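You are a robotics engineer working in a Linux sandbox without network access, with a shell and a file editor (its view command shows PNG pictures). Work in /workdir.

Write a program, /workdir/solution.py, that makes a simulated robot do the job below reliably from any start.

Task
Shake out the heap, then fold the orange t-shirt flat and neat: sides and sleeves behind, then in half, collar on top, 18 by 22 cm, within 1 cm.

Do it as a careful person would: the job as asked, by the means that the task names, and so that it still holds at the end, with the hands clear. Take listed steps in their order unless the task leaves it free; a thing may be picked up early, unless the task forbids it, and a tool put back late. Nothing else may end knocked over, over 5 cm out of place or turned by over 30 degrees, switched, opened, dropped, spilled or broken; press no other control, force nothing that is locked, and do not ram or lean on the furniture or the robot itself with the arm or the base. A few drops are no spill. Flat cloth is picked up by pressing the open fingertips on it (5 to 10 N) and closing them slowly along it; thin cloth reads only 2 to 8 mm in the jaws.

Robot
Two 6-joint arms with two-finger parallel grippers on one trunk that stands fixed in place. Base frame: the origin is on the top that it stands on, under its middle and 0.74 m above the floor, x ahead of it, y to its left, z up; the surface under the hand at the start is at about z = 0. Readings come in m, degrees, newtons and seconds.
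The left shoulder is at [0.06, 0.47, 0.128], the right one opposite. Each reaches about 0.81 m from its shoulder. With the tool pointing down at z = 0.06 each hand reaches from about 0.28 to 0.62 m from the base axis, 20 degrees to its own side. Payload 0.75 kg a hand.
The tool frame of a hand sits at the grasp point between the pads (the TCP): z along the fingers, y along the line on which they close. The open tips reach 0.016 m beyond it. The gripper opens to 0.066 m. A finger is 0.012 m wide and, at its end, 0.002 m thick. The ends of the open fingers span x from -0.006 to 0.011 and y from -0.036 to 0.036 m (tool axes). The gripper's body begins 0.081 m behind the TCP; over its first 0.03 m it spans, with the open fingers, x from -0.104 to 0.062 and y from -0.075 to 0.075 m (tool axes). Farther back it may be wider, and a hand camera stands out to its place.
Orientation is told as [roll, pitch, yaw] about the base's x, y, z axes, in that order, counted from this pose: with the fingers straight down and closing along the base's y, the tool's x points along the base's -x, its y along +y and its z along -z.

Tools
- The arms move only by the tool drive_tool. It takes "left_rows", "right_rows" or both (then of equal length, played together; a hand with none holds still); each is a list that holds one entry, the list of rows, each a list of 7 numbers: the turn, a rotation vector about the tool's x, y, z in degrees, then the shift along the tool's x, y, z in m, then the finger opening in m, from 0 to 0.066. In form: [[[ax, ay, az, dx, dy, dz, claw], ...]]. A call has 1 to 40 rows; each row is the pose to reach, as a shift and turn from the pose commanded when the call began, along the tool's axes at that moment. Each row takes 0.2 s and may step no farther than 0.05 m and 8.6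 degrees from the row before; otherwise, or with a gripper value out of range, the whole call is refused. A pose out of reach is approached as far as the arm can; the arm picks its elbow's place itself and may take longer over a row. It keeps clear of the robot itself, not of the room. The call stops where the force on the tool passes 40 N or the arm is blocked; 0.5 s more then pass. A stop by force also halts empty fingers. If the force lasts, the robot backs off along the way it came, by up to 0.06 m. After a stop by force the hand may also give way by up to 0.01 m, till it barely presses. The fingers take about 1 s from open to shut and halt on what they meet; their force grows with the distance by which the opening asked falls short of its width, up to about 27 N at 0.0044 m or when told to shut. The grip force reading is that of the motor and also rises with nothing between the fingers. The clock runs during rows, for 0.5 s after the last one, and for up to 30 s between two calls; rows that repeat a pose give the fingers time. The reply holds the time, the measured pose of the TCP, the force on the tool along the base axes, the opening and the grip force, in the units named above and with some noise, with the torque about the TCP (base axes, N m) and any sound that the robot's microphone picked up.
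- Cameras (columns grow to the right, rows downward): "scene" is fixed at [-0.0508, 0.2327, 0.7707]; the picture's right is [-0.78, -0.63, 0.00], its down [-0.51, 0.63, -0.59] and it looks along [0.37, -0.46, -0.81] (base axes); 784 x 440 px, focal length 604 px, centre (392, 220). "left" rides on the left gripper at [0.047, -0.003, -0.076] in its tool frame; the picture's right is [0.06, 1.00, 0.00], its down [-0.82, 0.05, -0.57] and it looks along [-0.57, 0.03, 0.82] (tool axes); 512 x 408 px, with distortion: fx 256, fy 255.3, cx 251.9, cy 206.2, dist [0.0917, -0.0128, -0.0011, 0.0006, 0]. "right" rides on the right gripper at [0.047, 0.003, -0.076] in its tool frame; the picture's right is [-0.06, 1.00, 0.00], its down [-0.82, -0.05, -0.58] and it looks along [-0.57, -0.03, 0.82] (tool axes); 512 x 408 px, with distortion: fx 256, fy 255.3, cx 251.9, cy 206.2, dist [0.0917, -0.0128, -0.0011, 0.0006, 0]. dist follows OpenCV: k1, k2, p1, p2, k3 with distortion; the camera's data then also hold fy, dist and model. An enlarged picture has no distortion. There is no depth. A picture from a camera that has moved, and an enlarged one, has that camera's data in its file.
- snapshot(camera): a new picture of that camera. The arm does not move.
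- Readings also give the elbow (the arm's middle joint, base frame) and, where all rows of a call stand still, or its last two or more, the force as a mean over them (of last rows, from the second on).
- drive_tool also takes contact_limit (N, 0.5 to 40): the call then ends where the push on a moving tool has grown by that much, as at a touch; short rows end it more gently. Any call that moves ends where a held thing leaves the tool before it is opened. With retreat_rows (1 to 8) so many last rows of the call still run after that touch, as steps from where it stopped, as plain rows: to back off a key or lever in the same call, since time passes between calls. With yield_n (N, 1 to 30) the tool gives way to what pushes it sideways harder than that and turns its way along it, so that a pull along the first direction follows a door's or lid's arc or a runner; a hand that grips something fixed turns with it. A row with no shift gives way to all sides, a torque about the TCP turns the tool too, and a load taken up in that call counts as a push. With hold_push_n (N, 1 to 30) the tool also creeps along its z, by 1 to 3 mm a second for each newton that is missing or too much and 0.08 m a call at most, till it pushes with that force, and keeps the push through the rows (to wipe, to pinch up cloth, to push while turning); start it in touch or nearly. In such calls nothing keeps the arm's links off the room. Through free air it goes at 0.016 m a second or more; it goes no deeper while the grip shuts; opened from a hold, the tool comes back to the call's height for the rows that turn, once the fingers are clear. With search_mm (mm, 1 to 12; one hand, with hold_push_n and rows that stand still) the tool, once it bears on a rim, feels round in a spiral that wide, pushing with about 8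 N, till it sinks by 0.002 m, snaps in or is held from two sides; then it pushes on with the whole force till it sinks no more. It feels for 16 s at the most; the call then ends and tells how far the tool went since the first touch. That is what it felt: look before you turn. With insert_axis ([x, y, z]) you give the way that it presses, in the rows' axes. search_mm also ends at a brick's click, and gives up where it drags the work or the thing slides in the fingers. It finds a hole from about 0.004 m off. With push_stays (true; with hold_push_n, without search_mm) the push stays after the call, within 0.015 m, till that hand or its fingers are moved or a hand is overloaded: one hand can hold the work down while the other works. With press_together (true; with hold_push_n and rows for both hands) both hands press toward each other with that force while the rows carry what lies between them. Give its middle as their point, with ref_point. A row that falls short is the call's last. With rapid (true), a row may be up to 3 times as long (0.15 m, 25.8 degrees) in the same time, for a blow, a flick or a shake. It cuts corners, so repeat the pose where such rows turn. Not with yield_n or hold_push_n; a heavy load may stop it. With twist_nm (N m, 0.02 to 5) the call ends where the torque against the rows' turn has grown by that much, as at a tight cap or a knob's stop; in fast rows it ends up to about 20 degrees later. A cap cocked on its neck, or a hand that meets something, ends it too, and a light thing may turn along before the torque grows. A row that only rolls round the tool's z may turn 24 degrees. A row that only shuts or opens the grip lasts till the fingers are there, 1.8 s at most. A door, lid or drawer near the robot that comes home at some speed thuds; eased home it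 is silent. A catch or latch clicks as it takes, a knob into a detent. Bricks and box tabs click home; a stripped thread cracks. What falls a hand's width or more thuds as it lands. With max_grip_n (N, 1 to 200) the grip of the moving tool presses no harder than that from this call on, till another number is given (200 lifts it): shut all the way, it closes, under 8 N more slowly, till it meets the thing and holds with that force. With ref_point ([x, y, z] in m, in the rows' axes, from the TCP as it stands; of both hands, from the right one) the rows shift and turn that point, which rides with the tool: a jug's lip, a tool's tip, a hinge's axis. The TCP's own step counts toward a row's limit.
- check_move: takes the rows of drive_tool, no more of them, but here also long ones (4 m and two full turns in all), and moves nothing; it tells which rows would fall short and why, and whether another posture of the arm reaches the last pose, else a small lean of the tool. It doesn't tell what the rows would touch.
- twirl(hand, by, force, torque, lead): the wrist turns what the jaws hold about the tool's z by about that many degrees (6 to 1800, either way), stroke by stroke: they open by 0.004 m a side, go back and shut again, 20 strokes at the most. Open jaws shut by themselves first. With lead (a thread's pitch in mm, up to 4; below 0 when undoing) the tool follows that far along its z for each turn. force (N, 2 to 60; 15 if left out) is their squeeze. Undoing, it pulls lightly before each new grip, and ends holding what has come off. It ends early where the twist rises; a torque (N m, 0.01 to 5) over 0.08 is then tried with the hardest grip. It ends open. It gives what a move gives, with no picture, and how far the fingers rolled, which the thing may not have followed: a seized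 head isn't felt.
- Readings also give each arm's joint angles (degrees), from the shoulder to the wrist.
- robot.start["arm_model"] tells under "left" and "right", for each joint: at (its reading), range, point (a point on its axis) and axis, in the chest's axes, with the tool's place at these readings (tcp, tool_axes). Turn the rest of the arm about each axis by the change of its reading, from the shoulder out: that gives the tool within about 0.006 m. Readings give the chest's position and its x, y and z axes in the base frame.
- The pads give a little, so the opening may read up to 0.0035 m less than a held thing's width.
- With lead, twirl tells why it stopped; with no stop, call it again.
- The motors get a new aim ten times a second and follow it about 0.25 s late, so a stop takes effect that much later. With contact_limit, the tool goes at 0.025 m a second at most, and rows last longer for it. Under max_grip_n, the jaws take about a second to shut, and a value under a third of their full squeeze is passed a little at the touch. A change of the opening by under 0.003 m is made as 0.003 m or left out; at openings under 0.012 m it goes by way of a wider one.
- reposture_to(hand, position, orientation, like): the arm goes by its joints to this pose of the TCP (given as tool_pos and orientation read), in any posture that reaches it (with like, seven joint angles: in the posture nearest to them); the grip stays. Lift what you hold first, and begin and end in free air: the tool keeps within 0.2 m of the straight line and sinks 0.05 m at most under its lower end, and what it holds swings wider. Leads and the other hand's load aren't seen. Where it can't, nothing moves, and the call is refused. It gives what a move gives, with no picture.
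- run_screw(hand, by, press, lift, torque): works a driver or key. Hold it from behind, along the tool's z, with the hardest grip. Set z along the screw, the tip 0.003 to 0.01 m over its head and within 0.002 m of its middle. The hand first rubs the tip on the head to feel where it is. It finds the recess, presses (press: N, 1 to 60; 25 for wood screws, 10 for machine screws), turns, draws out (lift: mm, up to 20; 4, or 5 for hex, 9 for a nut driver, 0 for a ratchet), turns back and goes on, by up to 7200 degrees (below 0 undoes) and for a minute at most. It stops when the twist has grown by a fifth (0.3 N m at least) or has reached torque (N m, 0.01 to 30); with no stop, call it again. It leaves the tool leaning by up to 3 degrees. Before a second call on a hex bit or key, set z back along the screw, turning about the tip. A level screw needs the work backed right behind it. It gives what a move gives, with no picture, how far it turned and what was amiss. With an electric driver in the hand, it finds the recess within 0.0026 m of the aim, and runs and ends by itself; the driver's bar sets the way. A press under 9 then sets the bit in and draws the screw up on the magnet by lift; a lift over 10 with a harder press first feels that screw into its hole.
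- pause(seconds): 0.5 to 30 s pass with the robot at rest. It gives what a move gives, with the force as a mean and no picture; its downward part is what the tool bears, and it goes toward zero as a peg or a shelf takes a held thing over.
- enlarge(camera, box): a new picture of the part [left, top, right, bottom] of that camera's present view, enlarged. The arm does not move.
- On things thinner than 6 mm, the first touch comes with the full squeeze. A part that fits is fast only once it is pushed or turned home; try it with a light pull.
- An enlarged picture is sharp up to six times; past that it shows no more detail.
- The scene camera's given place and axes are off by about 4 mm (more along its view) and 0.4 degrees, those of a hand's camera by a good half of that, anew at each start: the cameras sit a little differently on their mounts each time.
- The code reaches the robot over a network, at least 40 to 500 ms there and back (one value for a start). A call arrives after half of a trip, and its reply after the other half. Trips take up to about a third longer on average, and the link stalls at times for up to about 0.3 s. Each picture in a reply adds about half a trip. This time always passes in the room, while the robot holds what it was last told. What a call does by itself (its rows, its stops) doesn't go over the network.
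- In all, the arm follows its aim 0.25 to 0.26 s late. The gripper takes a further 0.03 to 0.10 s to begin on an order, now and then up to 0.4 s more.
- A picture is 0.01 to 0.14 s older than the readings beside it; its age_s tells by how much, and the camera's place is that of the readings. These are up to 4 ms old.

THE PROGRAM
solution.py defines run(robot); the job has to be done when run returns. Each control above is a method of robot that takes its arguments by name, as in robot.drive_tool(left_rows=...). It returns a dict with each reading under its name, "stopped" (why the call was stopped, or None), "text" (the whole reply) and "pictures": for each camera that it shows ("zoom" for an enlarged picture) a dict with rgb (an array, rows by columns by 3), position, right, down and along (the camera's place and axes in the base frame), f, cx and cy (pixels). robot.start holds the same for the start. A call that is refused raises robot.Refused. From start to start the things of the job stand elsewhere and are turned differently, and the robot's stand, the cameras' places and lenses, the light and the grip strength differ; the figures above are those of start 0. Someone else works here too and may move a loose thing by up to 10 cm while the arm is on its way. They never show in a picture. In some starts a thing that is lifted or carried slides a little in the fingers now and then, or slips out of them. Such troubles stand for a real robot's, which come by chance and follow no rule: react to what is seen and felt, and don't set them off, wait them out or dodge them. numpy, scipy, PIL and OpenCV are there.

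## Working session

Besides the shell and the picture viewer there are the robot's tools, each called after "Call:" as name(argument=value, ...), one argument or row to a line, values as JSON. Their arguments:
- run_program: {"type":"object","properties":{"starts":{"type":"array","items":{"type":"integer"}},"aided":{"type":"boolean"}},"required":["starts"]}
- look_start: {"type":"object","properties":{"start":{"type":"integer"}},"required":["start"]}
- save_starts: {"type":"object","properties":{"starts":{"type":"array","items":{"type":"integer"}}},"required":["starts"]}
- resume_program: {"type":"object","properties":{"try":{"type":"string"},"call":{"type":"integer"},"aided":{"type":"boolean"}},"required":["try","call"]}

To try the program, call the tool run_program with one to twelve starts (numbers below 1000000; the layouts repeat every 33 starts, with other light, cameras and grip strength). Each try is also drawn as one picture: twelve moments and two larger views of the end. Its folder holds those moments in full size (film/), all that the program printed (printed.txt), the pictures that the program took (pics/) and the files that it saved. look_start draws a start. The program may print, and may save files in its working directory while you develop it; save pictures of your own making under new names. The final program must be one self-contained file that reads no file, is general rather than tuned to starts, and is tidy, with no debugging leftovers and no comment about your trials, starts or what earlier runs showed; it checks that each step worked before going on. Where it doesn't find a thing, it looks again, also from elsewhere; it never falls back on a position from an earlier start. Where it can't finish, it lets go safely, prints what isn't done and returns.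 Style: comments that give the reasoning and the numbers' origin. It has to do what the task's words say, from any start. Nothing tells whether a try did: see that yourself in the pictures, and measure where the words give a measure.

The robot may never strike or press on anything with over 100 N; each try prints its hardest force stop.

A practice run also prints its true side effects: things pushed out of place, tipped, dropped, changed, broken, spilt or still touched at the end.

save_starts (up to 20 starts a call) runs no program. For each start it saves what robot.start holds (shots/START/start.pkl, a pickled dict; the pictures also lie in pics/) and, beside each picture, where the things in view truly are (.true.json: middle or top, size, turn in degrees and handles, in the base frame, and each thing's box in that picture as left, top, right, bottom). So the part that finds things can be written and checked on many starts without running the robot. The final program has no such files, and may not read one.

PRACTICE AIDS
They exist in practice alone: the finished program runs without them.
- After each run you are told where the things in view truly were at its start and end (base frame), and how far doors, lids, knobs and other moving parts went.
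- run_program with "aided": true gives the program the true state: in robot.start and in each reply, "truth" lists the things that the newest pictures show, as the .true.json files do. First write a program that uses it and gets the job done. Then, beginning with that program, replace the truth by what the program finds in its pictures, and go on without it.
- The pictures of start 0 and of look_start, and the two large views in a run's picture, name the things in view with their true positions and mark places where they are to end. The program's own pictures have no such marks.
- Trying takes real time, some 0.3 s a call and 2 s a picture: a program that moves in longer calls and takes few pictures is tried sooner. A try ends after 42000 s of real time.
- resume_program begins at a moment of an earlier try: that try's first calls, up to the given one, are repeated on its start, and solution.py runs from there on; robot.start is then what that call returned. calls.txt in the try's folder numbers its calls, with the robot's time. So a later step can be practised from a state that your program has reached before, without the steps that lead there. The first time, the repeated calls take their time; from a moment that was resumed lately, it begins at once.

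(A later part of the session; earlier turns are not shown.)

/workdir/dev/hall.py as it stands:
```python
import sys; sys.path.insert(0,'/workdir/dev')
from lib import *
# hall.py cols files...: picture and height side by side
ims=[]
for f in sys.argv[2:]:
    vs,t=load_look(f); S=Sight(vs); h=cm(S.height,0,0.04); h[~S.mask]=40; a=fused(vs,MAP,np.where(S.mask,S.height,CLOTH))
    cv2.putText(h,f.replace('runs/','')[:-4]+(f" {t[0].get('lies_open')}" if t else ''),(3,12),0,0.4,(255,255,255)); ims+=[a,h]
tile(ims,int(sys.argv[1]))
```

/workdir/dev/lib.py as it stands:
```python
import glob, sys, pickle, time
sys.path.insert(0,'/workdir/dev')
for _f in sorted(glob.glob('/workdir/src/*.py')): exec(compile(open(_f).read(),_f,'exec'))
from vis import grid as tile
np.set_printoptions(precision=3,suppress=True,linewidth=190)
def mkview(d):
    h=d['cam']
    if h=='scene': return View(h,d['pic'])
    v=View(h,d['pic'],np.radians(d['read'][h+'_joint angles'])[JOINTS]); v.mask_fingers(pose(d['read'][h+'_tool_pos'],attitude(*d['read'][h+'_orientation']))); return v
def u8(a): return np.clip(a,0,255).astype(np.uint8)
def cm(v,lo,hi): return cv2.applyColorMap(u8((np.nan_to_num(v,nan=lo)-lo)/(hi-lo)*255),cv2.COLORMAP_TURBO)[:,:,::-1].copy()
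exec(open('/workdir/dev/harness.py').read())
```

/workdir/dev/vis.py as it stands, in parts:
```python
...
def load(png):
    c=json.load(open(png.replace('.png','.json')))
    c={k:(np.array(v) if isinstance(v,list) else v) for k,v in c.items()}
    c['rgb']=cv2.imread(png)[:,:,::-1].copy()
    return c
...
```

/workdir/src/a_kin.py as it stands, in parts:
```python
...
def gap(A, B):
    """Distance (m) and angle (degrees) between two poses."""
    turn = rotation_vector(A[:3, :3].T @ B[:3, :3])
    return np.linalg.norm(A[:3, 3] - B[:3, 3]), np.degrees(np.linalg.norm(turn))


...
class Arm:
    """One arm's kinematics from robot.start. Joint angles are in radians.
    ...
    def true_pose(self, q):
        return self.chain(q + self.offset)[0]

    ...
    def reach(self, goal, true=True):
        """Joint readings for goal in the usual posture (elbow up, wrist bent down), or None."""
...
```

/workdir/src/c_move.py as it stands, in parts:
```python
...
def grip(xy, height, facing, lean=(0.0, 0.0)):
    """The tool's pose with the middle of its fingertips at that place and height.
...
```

View /tmp/m1.png

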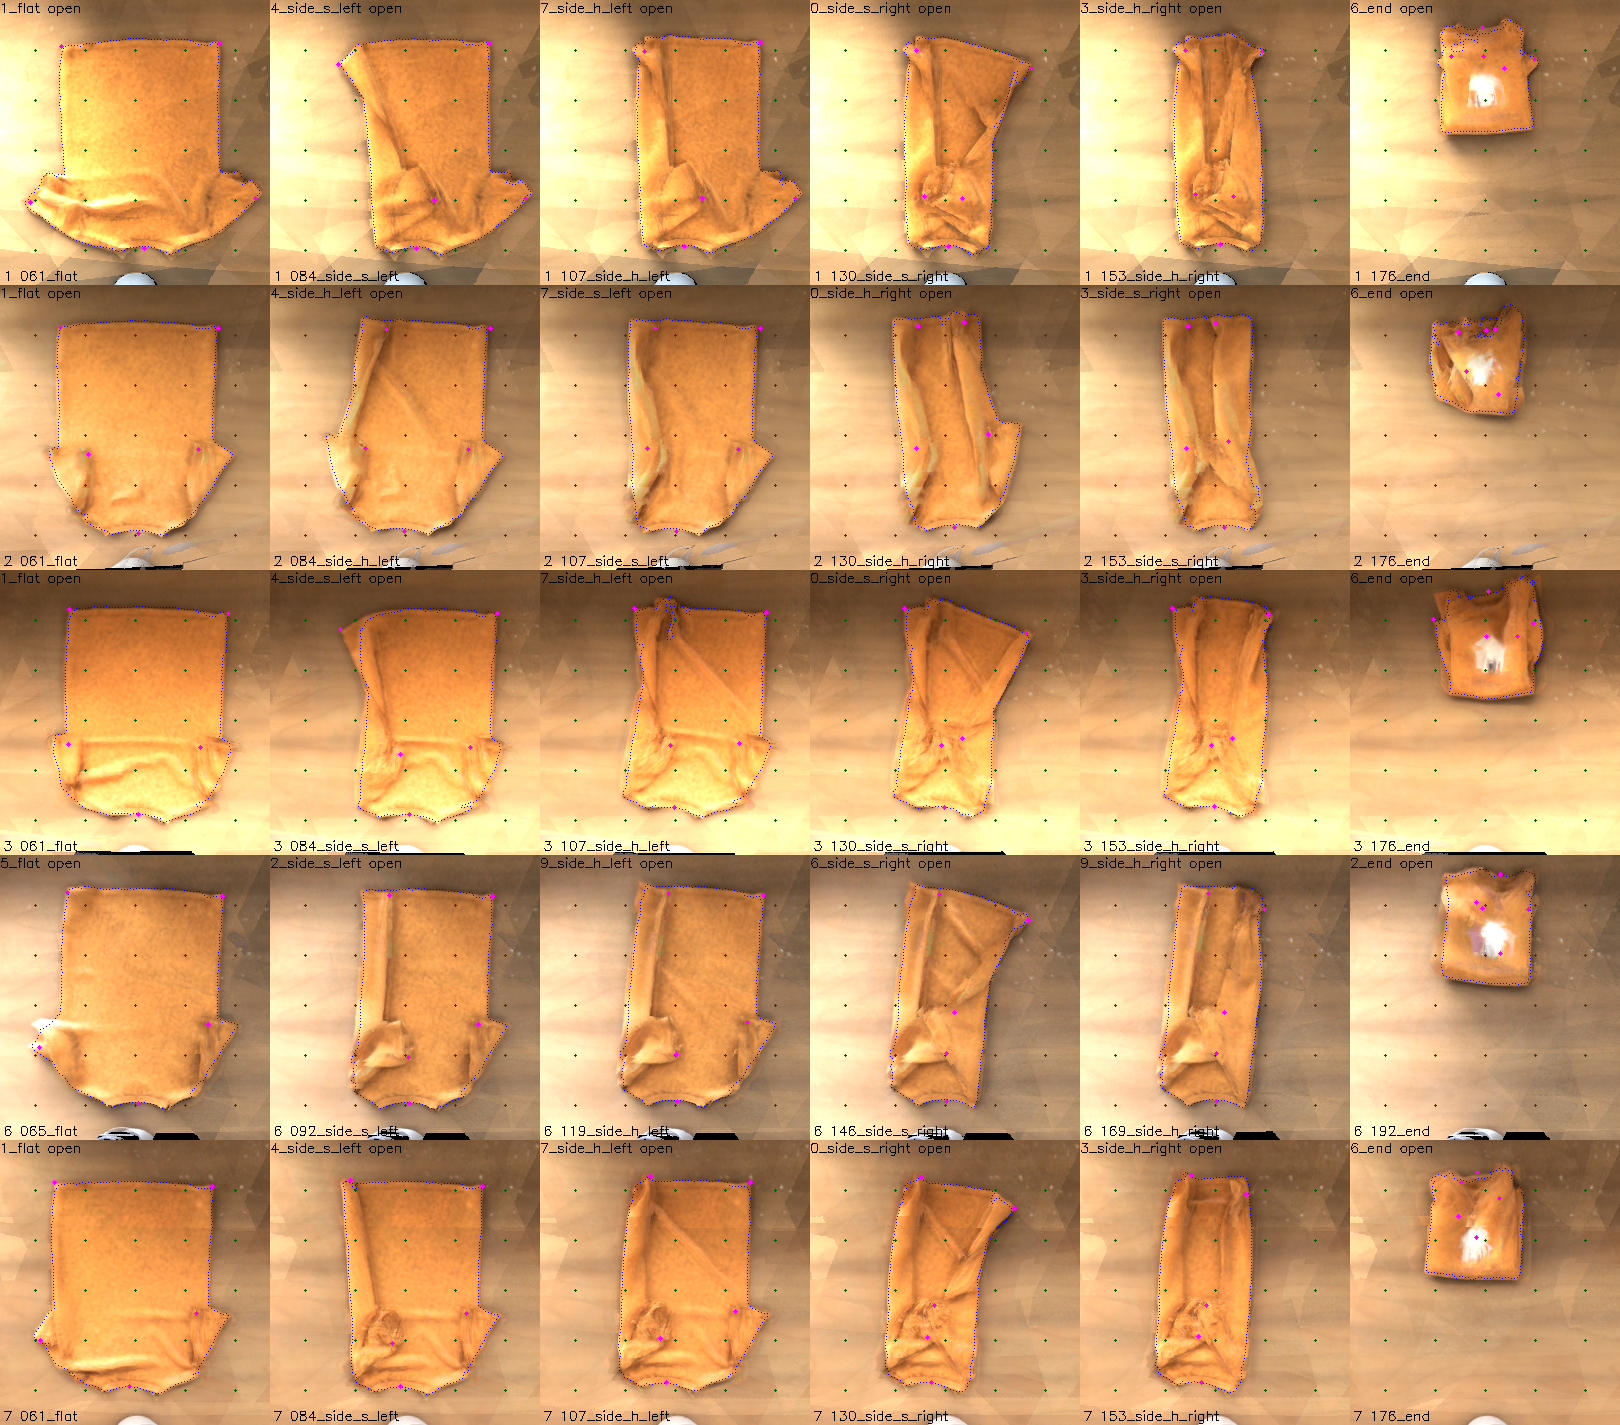

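View /tmp/m2.png

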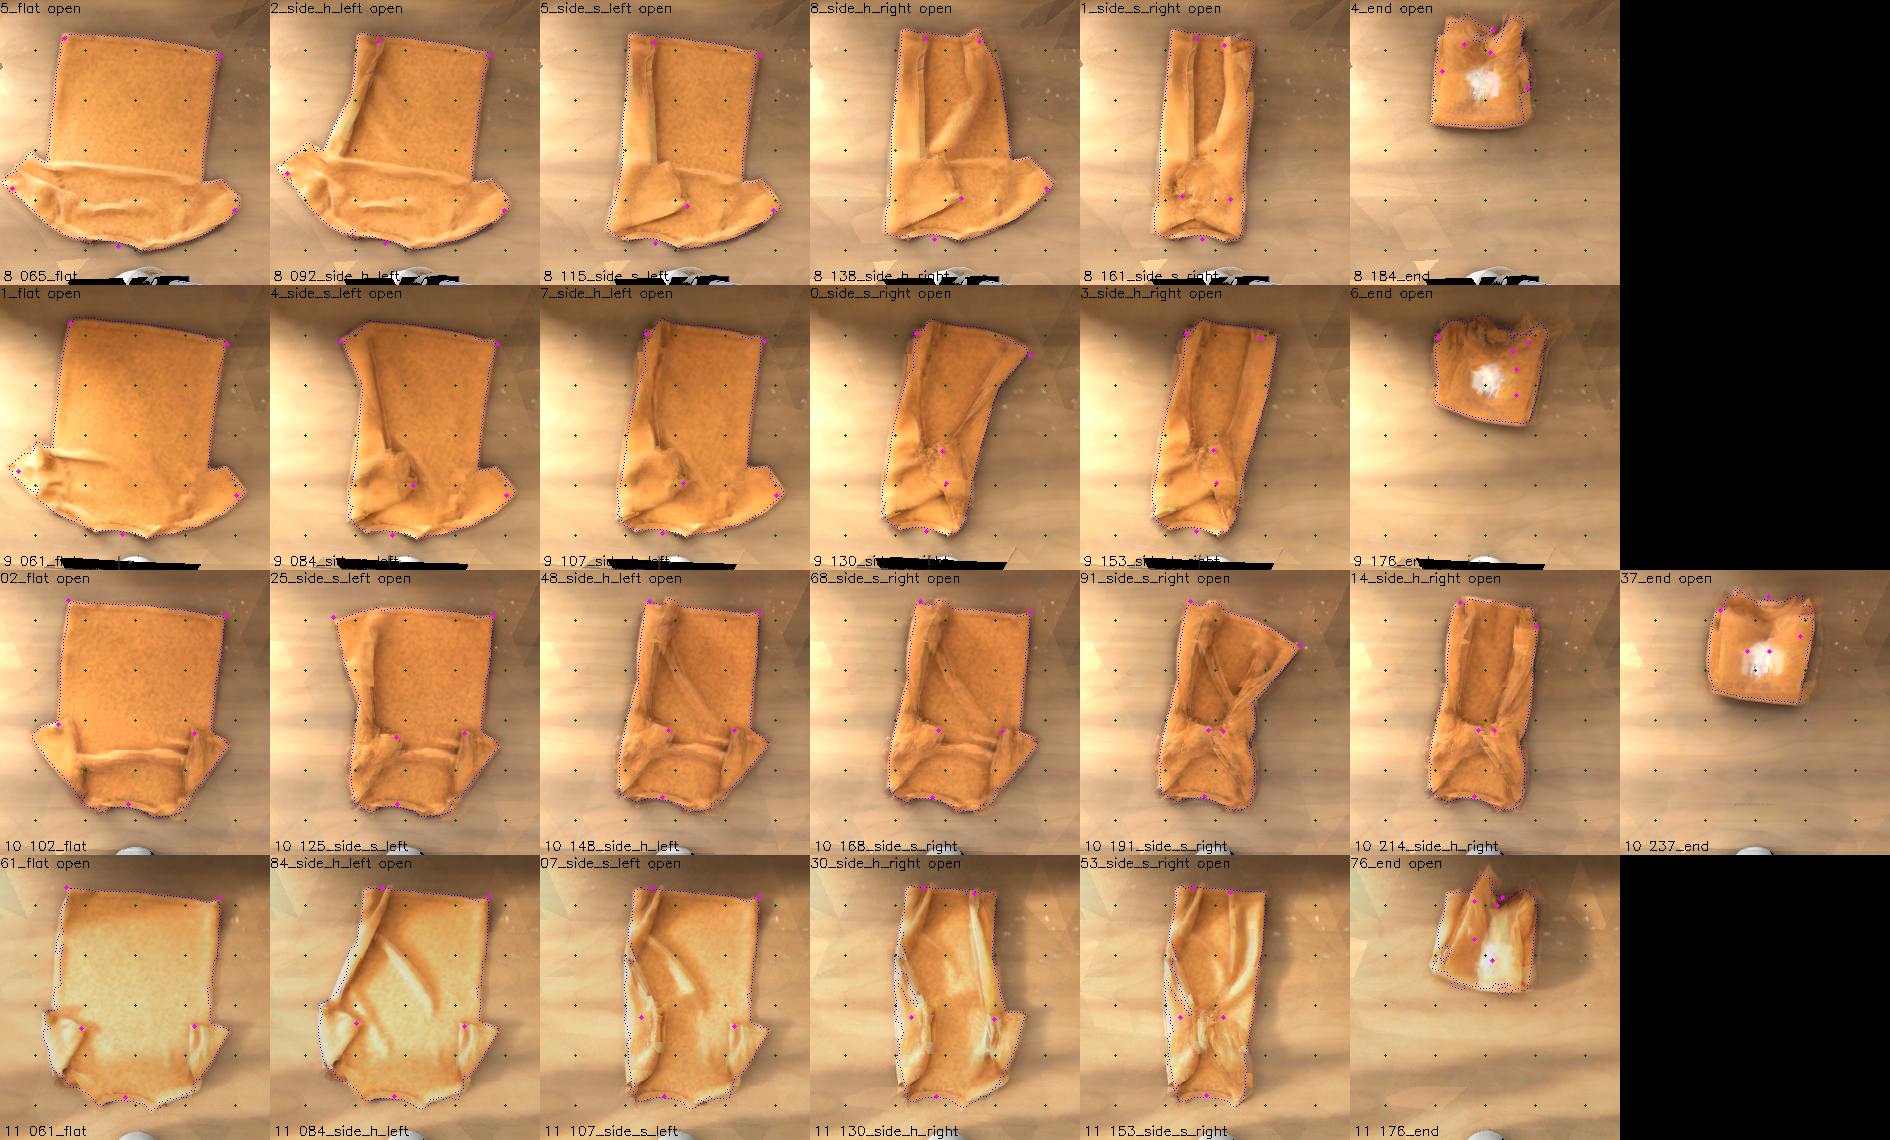

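```bash
cd /workdir; ls runs/017_start8/film; rm -f /tmp/m.png; python - <<'E'
from PIL import Image
im=Image.open('runs/017_start8/film.png'); print(im.size)
E
for s in 1 2 6 7 8 10; do grep truth runs/017_start$s/log.txt | tail -2 | cut -c1-420; done
```

```text
00_0s.png
01_17s.png
02_47s.png
03_66s.png
04_89s.png
05_110s.png
06_136s.png
07_163s.png
08_201s.png
09_227s.png
10_271s.png
11_305s.png
(1280, 1000)
   truth {'centre': [0.297, -0.004, 0.009], 'corners': [[0.111, -0.085, 0.018], [0.497, -0.095, 0.019], [0.514, 0.073, 0.012], [0.108, 0.07, 0.004]], 'top_z': 0.037, 'own_corners': [[0.5, 0.06, 0.014], [0.497, -0.095, 0.019], [0.213, 0.041, 0.021], [0.209, -0.035, 0.023]], 'lies_open': 0.48, 'neck': [0.111, -0.011, 0.002]}
   truth {'centre': [0.434, 0.0, 0.015], 'corners': [[0.341, -0.095, 0.013], [0.548, -0.065, 0.004], [0.532, 0.09, 0.007], [0.333, 0.089, 0.012]], 'top_z': 0.041, 'own_corners': [[0.487, 0.068, 0.01], [0.481, -0.098, 0.019], [0.488, 0.004, 0.007], [0.463, -0.038, 0.019]], 'lies_open': 0.27, 'neck': [0.545, 0.005, 0.002]}
   truth {'centre': [0.311, 0.006, 0.01], 'corners': [[0.104, -0.07, 0.006], [0.531, -0.076, 0.008], [0.525, 0.102, 0.002], [0.119, 0.061, 0.013]], 'top_z': 0.045, 'own_corners': [[0.517, 0.054, 0.015], [0.524, 0.0, 0.022], [0.289, -0.026, 0.013], [0.274, 0.057, 0.005]], 'lies_open': 0.48, 'neck': [0.116, -0.018, 0.002]}
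   truth {'centre': [0.434, 0.009, 0.018], 'corners': [[0.54, -0.073, 0.013], [0.517, 0.102, 0.002], [0.366, 0.093, 0.019], [0.333, -0.059, 0.028]], 'top_z': 0.056, 'own_corners': [[0.505, 0.055, 0.01], [0.51, -0.003, 0.011], [0.382, -0.025, 0.026], [0.428, 0.039, 0.027]], 'lies_open': 0.22, 'neck': [0.512, -0.02, 0.032]}
   truth {'centre': [0.308, 0.003, 0.009], 'corners': [[0.523, -0.087, 0.009], [0.532, 0.071, 0.009], [0.123, 0.095, 0.008], [0.091, -0.057, 0.003]], 'top_z': 0.036, 'own_corners': [[0.524, 0.013, 0.016], [0.492, -0.097, 0.015], [0.286, -0.018, 0.01], [0.203, -0.002, 0.006]], 'lies_open': 0.51, 'neck': [0.108, -0.003, 0.002]}
   truth {'centre': [0.442, -0.005, 0.015], 'corners': [[0.56, -0.092, 0.02], [0.558, 0.08, 0.011], [0.354, 0.087, 0.017], [0.338, -0.089, 0.028]], 'top_z': 0.039, 'own_corners': [[0.506, 0.017, 0.016], [0.491, -0.086, 0.013], [0.403, -0.03, 0.018], [0.493, 0.005, 0.015]], 'lies_open': 0.28, 'neck': [0.562, -0.029, 0.002]}
   truth {'centre': [0.309, 0.023, 0.01], 'corners': [[0.527, -0.062, 0.009], [0.523, 0.083, 0.012], [0.138, 0.121, 0.014], [0.112, -0.039, 0.013]], 'top_z': 0.043, 'own_corners': [[0.529, 0.048, 0.026], [0.491, -0.061, 0.033], [0.27, 0.019, 0.008], [0.207, 0.035, 0.022]], 'lies_open': 0.5, 'neck': [0.116, 0.028, 0.002]}
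   truth {'centre': [0.425, 0.024, 0.016], 'corners': [[0.54, -0.05, 0.025], [0.514, 0.113, 0.026], [0.341, 0.126, 0.005], [0.324, -0.063, 0.015]], 'top_z': 0.041, 'own_corners': [[0.515, 0.048, 0.018], [0.483, -0.027, 0.015], [0.406, 0.019, 0.012], [0.448, 0.054, 0.011]], 'lies_open': 0.27, 'neck': [0.536, 0.016, 0.002]}
   truth {'centre': [0.299, 0.019, 0.009], 'corners': [[0.506, -0.082, 0.002], [0.527, 0.088, 0.01], [0.122, 0.113, 0.011], [0.112, -0.052, 0.003]], 'top_z': 0.035, 'own_corners': [[0.523, 0.039, 0.014], [0.51, -0.017, 0.011], [0.209, 0.065, 0.019], [0.201, -0.03, 0.007]], 'lies_open': 0.47, 'neck': [0.121, 0.025, 0.002]}
   truth {'centre': [0.434, 0.007, 0.016], 'corners': [[0.537, -0.084, 0.026], [0.551, 0.077, 0.012], [0.342, 0.107, 0.013], [0.337, -0.071, 0.018]], 'top_z': 0.046, 'own_corners': [[0.511, 0.043, 0.009], [0.495, -0.011, 0.005], [0.423, -0.084, 0.006], [0.457, 0.087, 0.017]], 'lies_open': 0.27, 'neck': [0.539, -0.015, 0.002]}
   truth {'centre': [0.322, 0.001, 0.012], 'corners': [[0.524, -0.098, 0.009], [0.538, 0.062, 0.002], [0.152, 0.103, 0.01], [0.131, -0.054, 0.013]], 'top_z': 0.048, 'own_corners': [[0.536, 0.051, 0.002], [0.488, -0.102, 0.014], [0.279, -0.017, 0.009], [0.28, 0.014, 0.014]], 'lies_open': 0.5, 'neck': [0.148, 0.023, 0.004]}
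   truth {'centre': [0.438, -0.014, 0.018], 'corners': [[0.536, -0.109, 0.019], [0.549, 0.05, 0.03], [0.361, 0.089, 0.023], [0.335, -0.087, 0.017]], 'top_z': 0.049, 'own_corners': [[0.519, 0.071, 0.002], [0.469, -0.089, 0.01], [0.438, -0.028, 0.011], [0.437, 0.016, 0.012]], 'lies_open': 0.28, 'neck': [0.547, -0.025, 0.002]}
```

View /workdir/runs/017_start8/film.png

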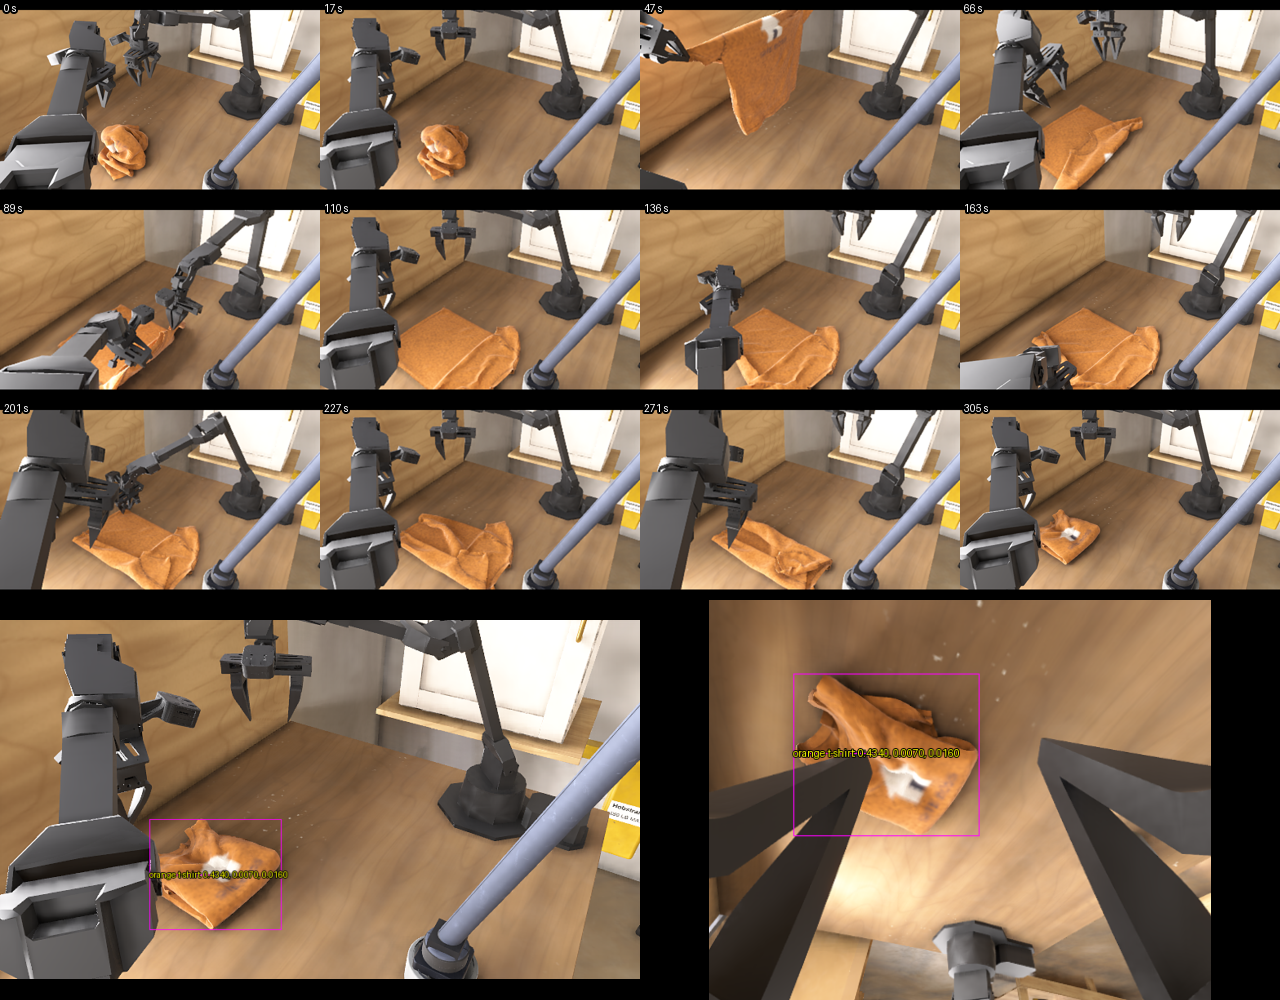

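```bash
cd /workdir; for s in 2 8 11 6 7; do echo "== $s"; grep EDGES runs/017_start$s/log.txt | cut -c7-140; done; which gcc g++ cc clang; python -c "import numba" ; python -c "import mujoco"; nproc
```

```text
== 2
[155 159 156 156 154 156 173 163 139 112] [158 158 157 155 155 153 194 168 146 117] [ 0.526 -0.003] [-1.     0.007]
[ 93 100 102 104 115 125 150 140 121  99] [158 158 157 157 156 158 200 175 153 120] [ 0.529 -0.005] [-0.999  0.039]
[95 98 94 94 90 84 80 79 77 69] [158 156 158 157 157 157 201 175 154 126] [ 0.53  -0.006] [-0.999  0.045]
[83 86 86 89 89 86 85 87 86 82] [168 173 164 164 161 157 174 178 149 119] [0.532 0.011] [-0.999 -0.036]
[83 86 86 87 89 87 86 88 86 77] [ 89  90  88  92 101 117 144 136 118 101] [0.538 0.024] [-0.996 -0.09 ]
[82 86 87 89 88 88 87 87 87 74] [96 94 89 83 78 78 68 63 69 72] [0.537 0.025] [-0.996 -0.089]
== 8
[155 156 159 156 155 156 196 224 219 157] [157 156 157 158 157 156 202 239 218 167] [ 0.524 -0.01 ] [-0.992  0.129]
[103 102 101 106 123 136 205 219 175 132] [156 155 158 157 156 156 203 240 215 164] [ 0.524 -0.008] [-0.992  0.127]
[100  97  96  92  93  88  83  84  88  95] [156 154 156 159 156 155 205 238 215 164] [ 0.524 -0.009] [-0.992  0.13 ]
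[ 88  87  88  86  89  86  83  87  92 103] [168 167 164 164 161 158 159 225 222 173] [0.525 0.003] [-0.997  0.08 ]
[84 85 86 87 91 90 87 86 85 91] [ 88 115 125 134 143 150 221 228 192 139] [0.533 0.004] [-0.998  0.069]
[83 86 85 88 89 90 87 85 84 89] [82 81 78 84 85 86 83 84 85 88] [0.532 0.004] [-0.997  0.078]
== 11
[150 159 162 153 151 163 178 177 161 132] [156 157 158 153 145 154 193 176 157 136] [ 0.524 -0.014] [-0.997  0.076]
[101  98 101 115 114 127 156 154 143 113] [152 155 159 156 152 163 205 186 167 151] [ 0.531 -0.019] [-0.991  0.134]
[ 99  97 100  84  96  93  89  77  74  66] [151 156 158 156 157 159 200 182 162 142] [ 0.529 -0.016] [-0.994  0.108]
[78 81 87 94 92 89 93 84 84 77] [174 174 173 165 164 162 160 185 163 130] [0.53  0.007] [-1.     0.012]
[76 81 80 96 69 92 87 76 88 75] [107 104 103 101 112 123 166 155 143 120] [0.535 0.004] [-1.    0.02]
[82 86 93 83 76 99 85 90 87 77] [100  97  96  90  85  84  80  73  67  70] [ 0.534 -0.004] [-0.999  0.034]
== 6
[153 158 159 158 153 152 155 189 198 145] [155 158 157 158 159 162 205 183 162 135] [ 0.533 -0.019] [-0.997  0.072]
[102  97  95  92  92  94  93  93 104  98] [156 158 156 157 157 160 201 181 159 136] [ 0.534 -0.018] [-0.998  0.061]
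[ 81  85  90  94  95  97  96  96 107 101] [156 157 157 158 156 159 195 182 160 138] [ 0.539 -0.018] [-0.998  0.062]
[80 84 88 89 89 89 87 84 92 86] [159 157 161 163 166 168 208 190 169 145] [ 0.538 -0.019] [-0.994  0.106]
[80 86 88 87 89 89 85 85 93 84] [109 143 115 105  91  91  89  91  90  90] [ 0.531 -0.017] [-0.995  0.104]
[83 87 87 87 89 89 85 85 94 86] [81 77 83 89 93 95 93 92 90 90] [ 0.538 -0.016] [-0.995  0.099]
== 7
[155 160 161 159 154 152 151 180 162 123] [160 159 161 158 157 159 200 178 161 140] [0.517 0.005] [-0.999  0.034]
[121 117 112 104 102  98  92  88  88  84] [157 159 161 159 159 161 203 181 163 145] [0.519 0.003] [-0.999  0.052]
[72 83 87 90 90 93 91 92 94 91] [157 158 160 160 159 161 202 182 161 143] [0.522 0.008] [-0.999  0.038]
[74 84 87 89 88 87 87 84 88 83] [155 158 158 161 162 164 207 183 166 146] [0.521 0.005] [-0.998  0.065]
[73 82 87 88 89 90 85 86 85 78] [119 140 107  96  89  92  91  90  91  88] [0.513 0.008] [-0.997  0.077]
[71 82 86 89 90 89 86 85 86 85] [78 83 88 91 94 95 96 95 93 88] [0.528 0.008] [-0.997  0.072]
2which: no gcc in (/usr/local/sbin:/usr/local/bin:/usr/sbin:/usr/bin:/sbin:/bin)
which: no g++ in (/usr/local/sbin:/usr/local/bin:/usr/sbin:/usr/bin:/sbin:/bin)
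which: no cc in (/usr/local/sbin:/usr/local/bin:/usr/sbin:/usr/bin:/sbin:/bin)
which: no clang in (/usr/local/sbin:/usr/local/bin:/usr/sbin:/usr/bin:/sbin:/bin)
Traceback (most recent call last):
  File "<string>", line 1, in <module>
    import numba
ModuleNotFoundError: No module named 'numba'
```

```bash
cd /workdir; rm -f /tmp/m.png; python dev/hall.py 4 runs/017_start8/look065_flat.pkl runs/017_start8/look161*.pkl runs/017_start6/look065_flat.pkl runs/017_start6/look169*.pkl runs/017_start2/look061_flat.pkl runs/017_start2/look153*.pkl runs/017_start9/look061_flat.pkl runs/017_start8/look184*.pkl
```

```text
(no output)
```

View /tmp/m.png

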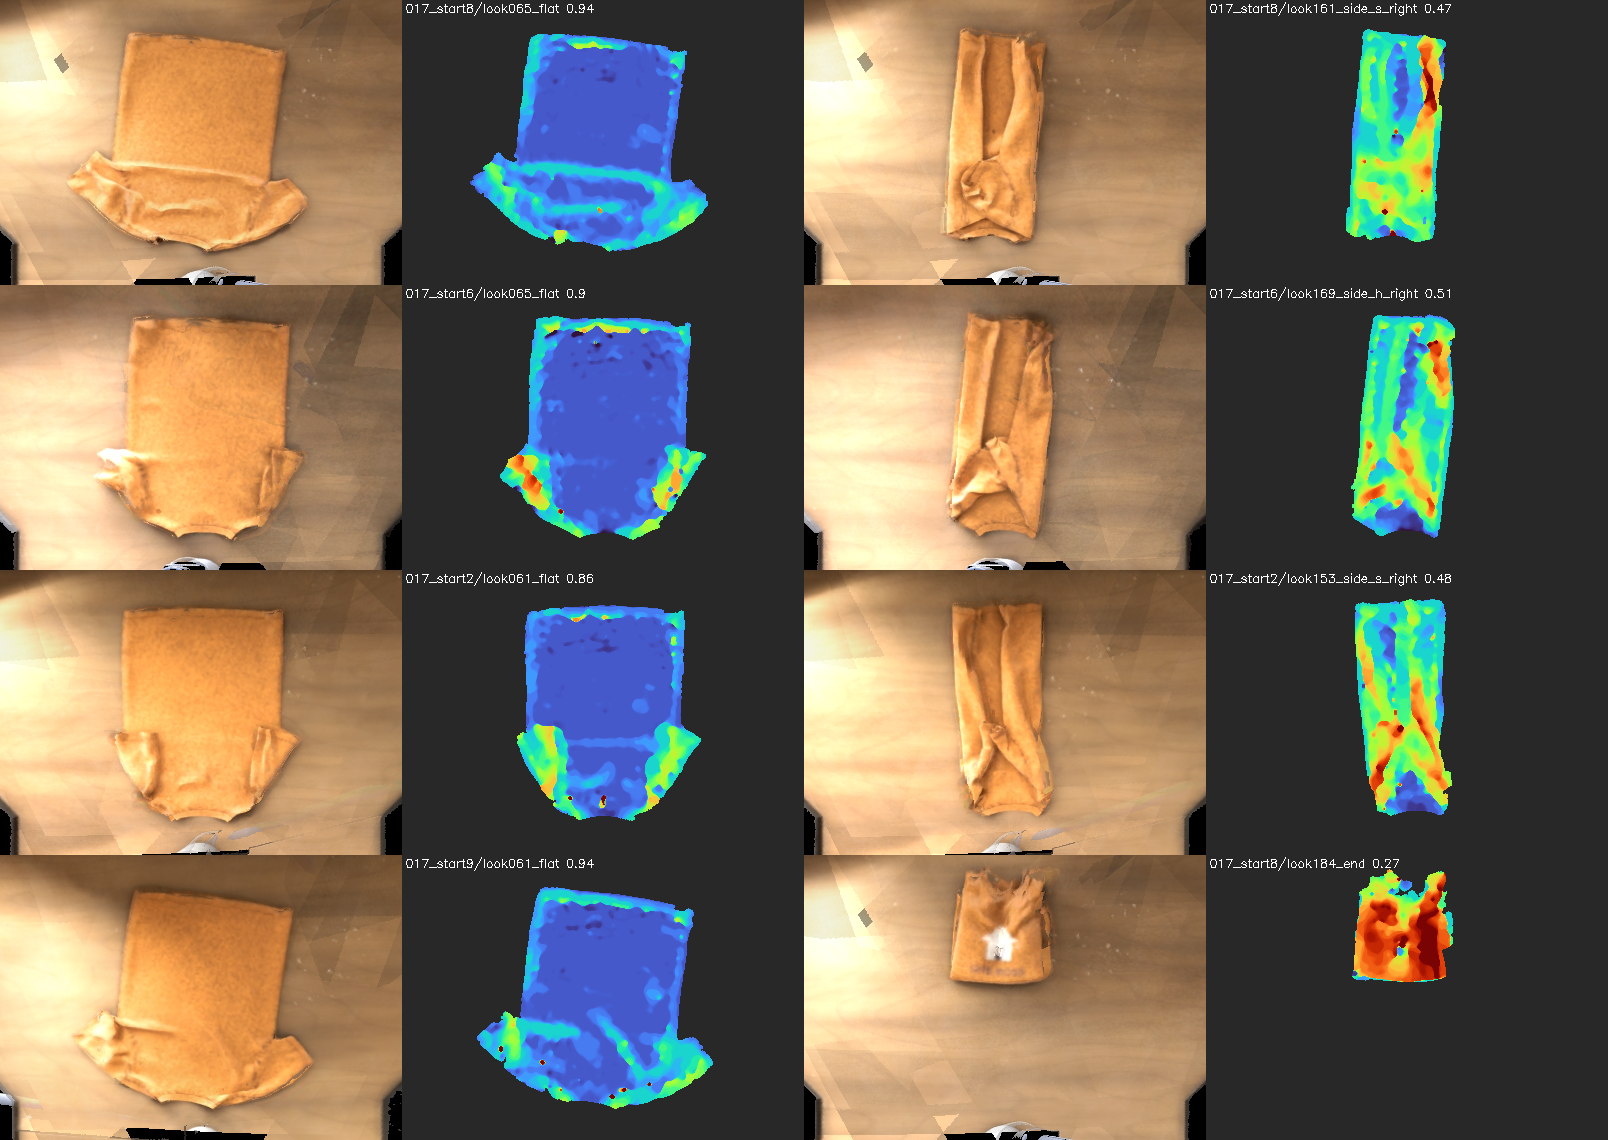

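```bash
cd /workdir; cat src/a_kin.py; cat dev/dry.py dev/lib.py dev/mk.sh; grep -n "two\|far" dev/x6.py | head -20
```

```text
import copy

import cv2
import numpy as np
from scipy import ndimage, optimize

SIDES = ("left", "right")
SIGN = {"left": 1.0, "right": -1.0}       # the side of the base's y axis that an arm stands on
JOINTS = [0, 1, 3, 4, 5, 6]               # the third of the seven listed joints is a dummy
TIP = 0.016                               # the fingertips reach this far beyond the TCP
WIDE = 0.066                              # the fingers' full opening
UP = np.array([0.0, 0.0, 1.0])


class Unfinished(Exception):
    """The job cannot be taken further; the text says what is missing."""


# ---------------------------------------------------------------- geometry

def unit(v):
    v = np.asarray(v, float)
    return v / max(np.linalg.norm(v), 1e-12)


def rotation(vector):
    return cv2.Rodrigues(np.asarray(vector, float))[0]


def rotation_vector(R):
    return cv2.Rodrigues(np.ascontiguousarray(R))[0].ravel()


def pose(position, R):
    T = np.eye(4)
    T[:3, :3], T[:3, 3] = R, position
    return T


def attitude(roll, pitch, yaw):
    """Tool axes for an orientation as the robot tells it, in degrees."""
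    a, b, c = np.radians([roll, pitch, yaw])
    return rotation([0, 0, c]) @ rotation([0, b, 0]) @ rotation([a, 0, 0]) @ np.diag([-1.0, 1.0, -1.0])


def gap(A, B):
    """Distance (m) and angle (degrees) between two poses."""
    turn = rotation_vector(A[:3, :3].T @ B[:3, :3])
    return np.linalg.norm(A[:3, 3] - B[:3, 3]), np.degrees(np.linalg.norm(turn))


def between(A, B, share):
    """A pose on the way from A to B, with the fingertips on a straight line."""
    R = A[:3, :3] @ rotation(share * rotation_vector(A[:3, :3].T @ B[:3, :3]))
    return pose(tips(A) + share * (tips(B) - tips(A)) - TIP * R[:, 2], R)


def tips(T):
    return T[:3, 3] + TIP * T[:3, 2]


def shifted(T, by):
    return pose(T[:3, 3] + by, T[:3, :3])


class Arm:
    """One arm's kinematics from robot.start. Joint angles are in radians.

    `offset` is what the true joint angles have beyond the readings; Calibration finds it.
    """

    def __init__(self, start, side):
        model, chest = start["arm_model"][side], np.array(start["chest position"])
        self.rest = np.radians(model["at"])[JOINTS]
        self.points = np.array(model["point"])[JOINTS] + chest
        self.axes = np.array([unit(a) for a in np.array(model["axis"])[JOINTS]])
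        u, _, vt = np.linalg.svd(np.array(model["tool_axes"]).T)
        self.tool = pose(np.array(model["tcp"]) + chest, u @ vt)
        self.shoulder = self.points[1]
        self.offset = np.zeros(6)
        # Keep 3 degrees off the joints' ends, and the elbow at 28 degrees or more:
        # it is straight at 11, where a small step of the tool needs a large one of the joints.
        self.low, self.high = np.radians(np.array(model["range"])[JOINTS] + [3.0, -3.0]).T
        self.low[2] = np.radians(28.0)

    def chain(self, q):
        """The tool's pose, and each joint's point and axis."""
        T, points, axes = np.eye(4), np.empty((6, 3)), np.empty((6, 3))
        for j in range(6):
            points[j] = T[:3, :3] @ self.points[j] + T[:3, 3]
            axes[j] = T[:3, :3] @ self.axes[j]
            R = rotation(self.axes[j] * (q[j] - self.rest[j]))
            T = T @ pose(self.points[j] - R @ self.points[j], R)
        return T @ self.tool, points, axes

    def read_pose(self, q):
        return self.chain(q)[0]

    def true_pose(self, q):
        return self.chain(q + self.offset)[0]

    def solve(self, goal, q, true=True):
        """Joint readings near q that put the fingertips where goal has them, or None.

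        Where a joint is at its end the tool leans instead, by choice about the line on which the
        jaws close, as that keeps both tips level.
        """
        offset, q = self.offset if true else 0.0, np.clip(q, self.low, self.high)
        W = goal[:3, :3] @ np.diag([0.02, 0.005, 0.02]) @ goal[:3, :3].T
        for _ in range(30):
            T, points, axes = self.chain(q + offset)
            error = np.r_[tips(goal) - tips(T), W @ rotation_vector(goal[:3, :3] @ T[:3, :3].T)]
            J = np.vstack([np.cross(axes, tips(T) - points).T, W @ axes.T])
            step = np.linalg.solve(J.T @ J + 1e-6 * np.eye(6), J.T @ error)
            bounds = np.maximum(self.low - q, -0.25), np.minimum(self.high - q, 0.25)
            if (step < bounds[0]).any() or (step > bounds[1]).any():
                step = optimize.lsq_linear(1e3 * J, 1e3 * error, bounds, method="bvls").x
            if np.abs(step).max() < 3e-4:
                break
            q = q + step
        return q if np.linalg.norm(error[:3]) < 0.002 else None

    def reach(self, goal, true=True):
        """Joint readings for goal in the usual posture (elbow up, wrist bent down), or None."""
        out = goal[:2, 3] - self.shoulder[:2]
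        handed = -np.sign(self.axes[0][2])            # 1 where the waist turns clockwise
        waist = -handed * np.arctan2(out[1], out[0])
        yaw = np.arctan2(-goal[0, 1], goal[1, 1])
        roll = (waist + handed * yaw + np.pi) % (2 * np.pi) - np.pi
        return self.solve(goal, np.clip([waist, 0.2, 1.4, 0.0, 1.3, roll], self.low, self.high), true)
# dry run of an experiment: a fake robot that checks row limits; looks come from saved files
import sys,os; sys.path.insert(0,'/workdir/dev')
from lib import *
os.chdir('/workdir'); exec(open(sys.argv[1]).read()); files=[os.path.abspath(f) for f in sys.argv[2:]]; os.chdir('/tmp')
st=pickle.load(open('/workdir/runs/012_start5/state/33.pkl','rb'))
class Fake:
    start=st['start']; Refused=RuntimeError; rows=0
    def reply(s):
        r=dict(st['state'],stopped=None,text='')
        for side in SIDES:
            q=s.hands.aim[side]; r[side+'_joint angles']=np.insert(np.degrees(q),2,0); r[side+"_width"]=max(s.hands.opening[side],0.004); r[side+"_finger_force"]=20
        return r
    def reposture_to(s,**k): return s.reply()
    def drive_tool(s,**k):
        lim=3 if k.get('rapid') else 1
        for n,v in k.items():
            if n.endswith('_rows'):
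                Ts=[np.eye(4)]+[pose(r[3:6],rotation(np.radians(r[:3]))) for r in v[0]]; g=np.array([gap(a,b) for a,b in zip(Ts,Ts[1:])]).max(0)
                assert g[0]<0.05*lim and g[1]<8.6*lim and len(v[0])<=40,(g,len(v[0]))
        s.rows+=len(v[0]) if n.endswith('_rows') else 0
        return s.reply()
def get(f):
    if f.endswith(".sight"): s=Sight.__new__(Sight); s.__dict__=pickle.load(open(f,"rb")); return s
    return Sight(load_look(f)[0])
sights={f:get(f) for f in set(files)}
for START in range(12):
    fk=Fake(); it=iter(files)
    def setup(robot,resume=None):
        hands=Hands(fk); fk.hands=hands; eyes=Eyes(hands)
        def look():
            for k in range(4): eyes.go(k)
            return sights[next(it)]
        eyes.look=look; eyes.moved=lambda:0.0; return fk,hands,eyes
    keep=lambda *a:None; log=lambda *a:None
    t0=time.time()
    try: run(fk); print(START,'ok',fk.rows,round(time.time()-t0,1))
    except Exception: print(START,traceback.format_exc()[-700:])
import glob, sys, pickle, time
sys.path.insert(0,'/workdir/dev')
for _f in sorted(glob.glob('/workdir/src/*.py')): exec(compile(open(_f).read(),_f,'exec'))
from vis import grid as tile
np.set_printoptions(precision=3,suppress=True,linewidth=190)
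def mkview(d):
    h=d['cam']
    if h=='scene': return View(h,d['pic'])
    v=View(h,d['pic'],np.radians(d['read'][h+'_joint angles'])[JOINTS]); v.mask_fingers(pose(d['read'][h+'_tool_pos'],attitude(*d['read'][h+'_orientation']))); return v
def u8(a): return np.clip(a,0,255).astype(np.uint8)
def cm(v,lo,hi): return cv2.applyColorMap(u8((np.nan_to_num(v,nan=lo)-lo)/(hi-lo)*255),cv2.COLORMAP_TURBO)[:,:,::-1].copy()
exec(open('/workdir/dev/harness.py').read())
#!/bin/bash
# usage: mk.sh experiment.py  -> solution.py = src + harness + experiment
cd /workdir; (echo "import os; os.environ['OPENBLAS_NUM_THREADS']='1'"; cat src/*.py dev/harness.py "$@") > solution.py; python3 -c "import solution"
57:    if kind=='far': d,f,l0,l1,use,sl=(0.002,-0.018),-inward,-15*inward,-25*inward,0.018,-0.008*F.u
77:        if kind=='far': S=plan_sleeve(F,s,line,kind,flat); eyes.go(1); carry(hands,{s:H,other:S})
96:    V=dict(flap=[(0.006,8,0.02),(0.006,8,0.0),(0.008,4,0.0),(0.007,12,0.02),(0.008,8,-0.012),(0.010,0,0.0)][n%6],out=(0.0,0.005)[n//6],drag=0.015,sleeve=('far','u','v')[(n+n//6)%3],end=(0.0,-0.015)[n%2],H=(0.12,0.16)[n//2%2])
```

```bash
cd /workdir; sed -n 50,92p dev/x6.py; cat > /tmp/k.py <<'E'
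import sys; sys.path.insert(0,'/workdir/dev')
from lib import *
st=pickle.load(open('/workdir/runs/012_start5/state/33.pkl','rb'))
A=Arm(st['start'],'right'); print(np.degrees(A.low),np.degrees(A.high))
# right arm at the left cuff / left hem corner. closing direction at alpha from v toward u(-x) ; lean across it
for name,xy in (('cuff',(0.20,0.22)),('cuff',(0.20,0.26)),('hem',(0.51,0.15))):
  for al in (30,45,60,75,90,110):
    a=np.radians(al); c=np.array([-np.sin(a),np.cos(a)]); f=np.array([np.cos(a),np.sin(a)])
    for sgn in (1,-1):
      out=None
      for lean in range(0,65,5):
        T=grip(np.array(xy),0.0,sgn*f,lean*f); q=A.reach(T)
        if q is not None and gap(A.true_pose(q),T)[1]<1.5: out=(lean,np.degrees(q).round()); break
      print(name,xy,al,sgn,out)
E
python /tmp/k.py
```

```text
def cuff(F,s):
    k=SIGN[s]; c=F.cells[F.cells[:,0]>0.18]*[1,k]; reach=c@[0.25,1.0]; return c[reach>reach.max()-0.004].mean(0)
def plan_hem(F,s,line):
    k=SIGN[s]; inward=-k*F.v; e=float(F.edge(s,0.03)); u=float(F.hem(k*(e-0.02)))+0.018; v=e-0.005
    return dict(a=F.xy(u,k*v),b=F.xy(u,k*(2*line-e+0.026)),f=-F.u,l0=-15*F.u,l1=-15*F.u,h=0.8*(v-line),slide=inward*0.012)
def plan_sleeve(F,s,line,kind,flat):
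    k=SIGN[s]; inward=-k*F.v; tip=cuff(F,s)
    if kind=='far': d,f,l0,l1,use,sl=(0.002,-0.018),-inward,-15*inward,-25*inward,0.018,-0.008*F.u
    if kind=='u': d,f,l0,l1,use,sl=(0.002,-0.018),inward,20*inward,-20*inward,0.018,-0.008*F.u
    if kind=='v': d,f,l0,l1,use,sl=(-0.012,-0.012),-F.u,0*inward,-25*inward,0.02,0.01*inward
    u,v=tip+d
    return dict(a=F.xy(u,k*v),b=F.xy(flat[0]-0.008,k*(2*line-flat[1]+use)),f=f,l0=l0,l1=l1,h=0.7*(v-line),slide=sl)
def carry(hands,plans):
    log('PLAN',plans)
    for dz in (0,-0.003):
        if pinch(hands,{s:grip(p['a'],-0.001+dz,p['f'],p['l0']) for s,p in plans.items()},0.036,0.07,{s:p['slide'] for s,p in plans.items()}): break
        release(hands,list(plans),0.036)
    hands.follow({s:[(grip(q,z,p['f'],p['l0']+t*(p['l1']-p['l0'])),0.0) for q,z,t in arc(p['a']+p['slide'],p['b'],p['h'],0.014,0.022,8)] for s,p in plans.items()},0.025)
    release(hands,list(plans),0.03)
def edges(F): 
    us=np.arange(0.02,0.40,0.04); log('EDGES',*[(F.edge(s,us)*1000).round().astype(int) for s in SIDES],F.origin,F.u)
def sides(P,hands,eyes,V):
    sight=eyes.look(); F=Layout(sight); keep(P,eyes,sight,'flat'); log('flat half',F.half,'length',F.length,F.origin,F.u,sight.area,[cuff(F,s) for s in SIDES]); edges(F)
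    if F.length<0.39 or F.half<0.145 or sight.area<0.115: return None
    line=0.086; kind=V['sleeve']
    for s in SIDES:
        other=SIDES[s=='left']; flat=cuff(F,s); H=plan_hem(F,s,line); ref=(other,F.half,0.2) if s=='left' else (other,line,0.36)
        if kind=='far': S=plan_sleeve(F,s,line,kind,flat); eyes.go(1); carry(hands,{s:H,other:S})
        else:
            eyes.go(0); carry(hands,{s:H}); sight=eyes.look(); F=F.renewed(sight,*ref); S=plan_sleeve(F,s,line,kind,flat); keep(P,eyes,sight,'hem_'+s,[H['a'],H['b'],S['a'],S['b']]); edges(F); log('cuff',flat,cuff(F,s))
            eyes.go(0); carry(hands,{s:S})
        sight=eyes.look(); keep(P,eyes,sight,'side_'+s,[H['a'],H['b'],S['a'],S['b']]); F=F.renewed(sight,*ref); edges(F)
        if s=='left': F=F.renewed(sight,s,line,0.36); edges(F)
    return sight
def half(P,hands,eyes,sight,V):
    F=Layout(sight,0.35); log('strip half',F.half,'length',F.length); plans={}
    for s in SIDES:
        k=SIGN[s]; f=-k*F.v; v=min(float(F.edge(s,0.37))-0.016,0.08); u=float(F.top(k*v))-0.01
        plans[s]=dict(a=F.xy(u,k*v),b=F.xy(F.length-u+V['end'],k*v),f=f,l0=28*f,h=V['H'])
    eyes.go(0)
    pinch(hands,{s:grip(p['a'],-0.001,p['f'],p['l0']) for s,p in plans.items()},0.044,slide={s:-0.008*F.u for s in SIDES})
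    hands.follow({s:[(grip(q,z,p['f'],p['l0']),0.0) for q,z,t in arc(p['a'],p['b'],p['h'],0.014,0.03,8)] for s,p in plans.items()},0.035)
    release(hands,SIDES)
[-172. -101.   28. -172. -102. -172.] [172.  67. 175. 172. 123. 172.]
cuff (0.2, 0.22) 30 1 None
cuff (0.2, 0.22) 30 -1 None
cuff (0.2, 0.22) 45 1 (40, array([ 86.,  64.,  33., -31.,  54.,  53.]))
cuff (0.2, 0.22) 45 -1 (40, array([  86.,   64.,   33.,  -31.,   54., -127.]))
cuff (0.2, 0.22) 60 1 (35, array([ 82.,  61.,  37., -17.,  50.,  29.]))
cuff (0.2, 0.22) 60 -1 (35, array([  82.,   61.,   38.,  -17.,   50., -150.]))
cuff (0.2, 0.22) 75 1 (30, array([79., 65., 28., -2., 57.,  5.]))
cuff (0.2, 0.22) 75 -1 (40, array([  79.,   54.,   53.,   -5.,   33., -172.]))
cuff (0.2, 0.22) 90 1 (30, array([ 76.,  65.,  28.,   8.,  57., -16.]))
cuff (0.2, 0.22) 90 -1 (30, array([ 76.,  65.,  28.,   8.,  57., 164.]))
cuff (0.2, 0.22) 110 1 (40, array([ 71.,  63.,  36.,  31.,  52., -51.]))
cuff (0.2, 0.22) 110 -1 (40, array([ 71.,  63.,  36.,  31.,  52., 128.]))
cuff (0.2, 0.26) 30 1 None
cuff (0.2, 0.26) 30 -1 None
cuff (0.2, 0.26) 45 1 None
cuff (0.2, 0.26) 45 -1 None
cuff (0.2, 0.26) 60 1 (50, array([ 84.,  65.,  38., -33.,  35.,  45.]))
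cuff (0.2, 0.26) 60 -1 (50, array([  84.,   65.,   38.,  -34.,   35., -135.]))
cuff (0.2, 0.26) 75 1 (45, array([80., 64., 36., -6., 35.,  9.]))
cuff (0.2, 0.26) 75 -1 (45, array([  80.,   64.,   36.,   -6.,   35., -171.]))
cuff (0.2, 0.26) 90 1 (45, array([ 76.,  66.,  33.,  16.,  38., -22.]))
cuff (0.2, 0.26) 90 -1 (45, array([ 76.,  65.,  33.,  16.,  38., 158.]))
cuff (0.2, 0.26) 110 1 None
cuff (0.2, 0.26) 110 -1 None
hem (0.51, 0.15) 30 1 None
hem (0.51, 0.15) 30 -1 None
hem (0.51, 0.15) 45 1 (55, array([ 57.,  67.,  36., -24.,  24.,  29.]))
hem (0.51, 0.15) 45 -1 (55, array([  57.,   67.,   36.,  -24.,   24., -151.]))
hem (0.51, 0.15) 60 1 (55, array([ 52.,  66.,  37.,  17.,  23., -20.]))
hem (0.51, 0.15) 60 -1 (55, array([ 52.,  66.,  37.,  17.,  23., 160.]))
hem (0.51, 0.15) 75 1 None
hem (0.51, 0.15) 75 -1 None
hem (0.51, 0.15) 90 1 None
hem (0.51, 0.15) 90 -1 None
hem (0.51, 0.15) 110 1 None
hem (0.51, 0.15) 110 -1 None
```

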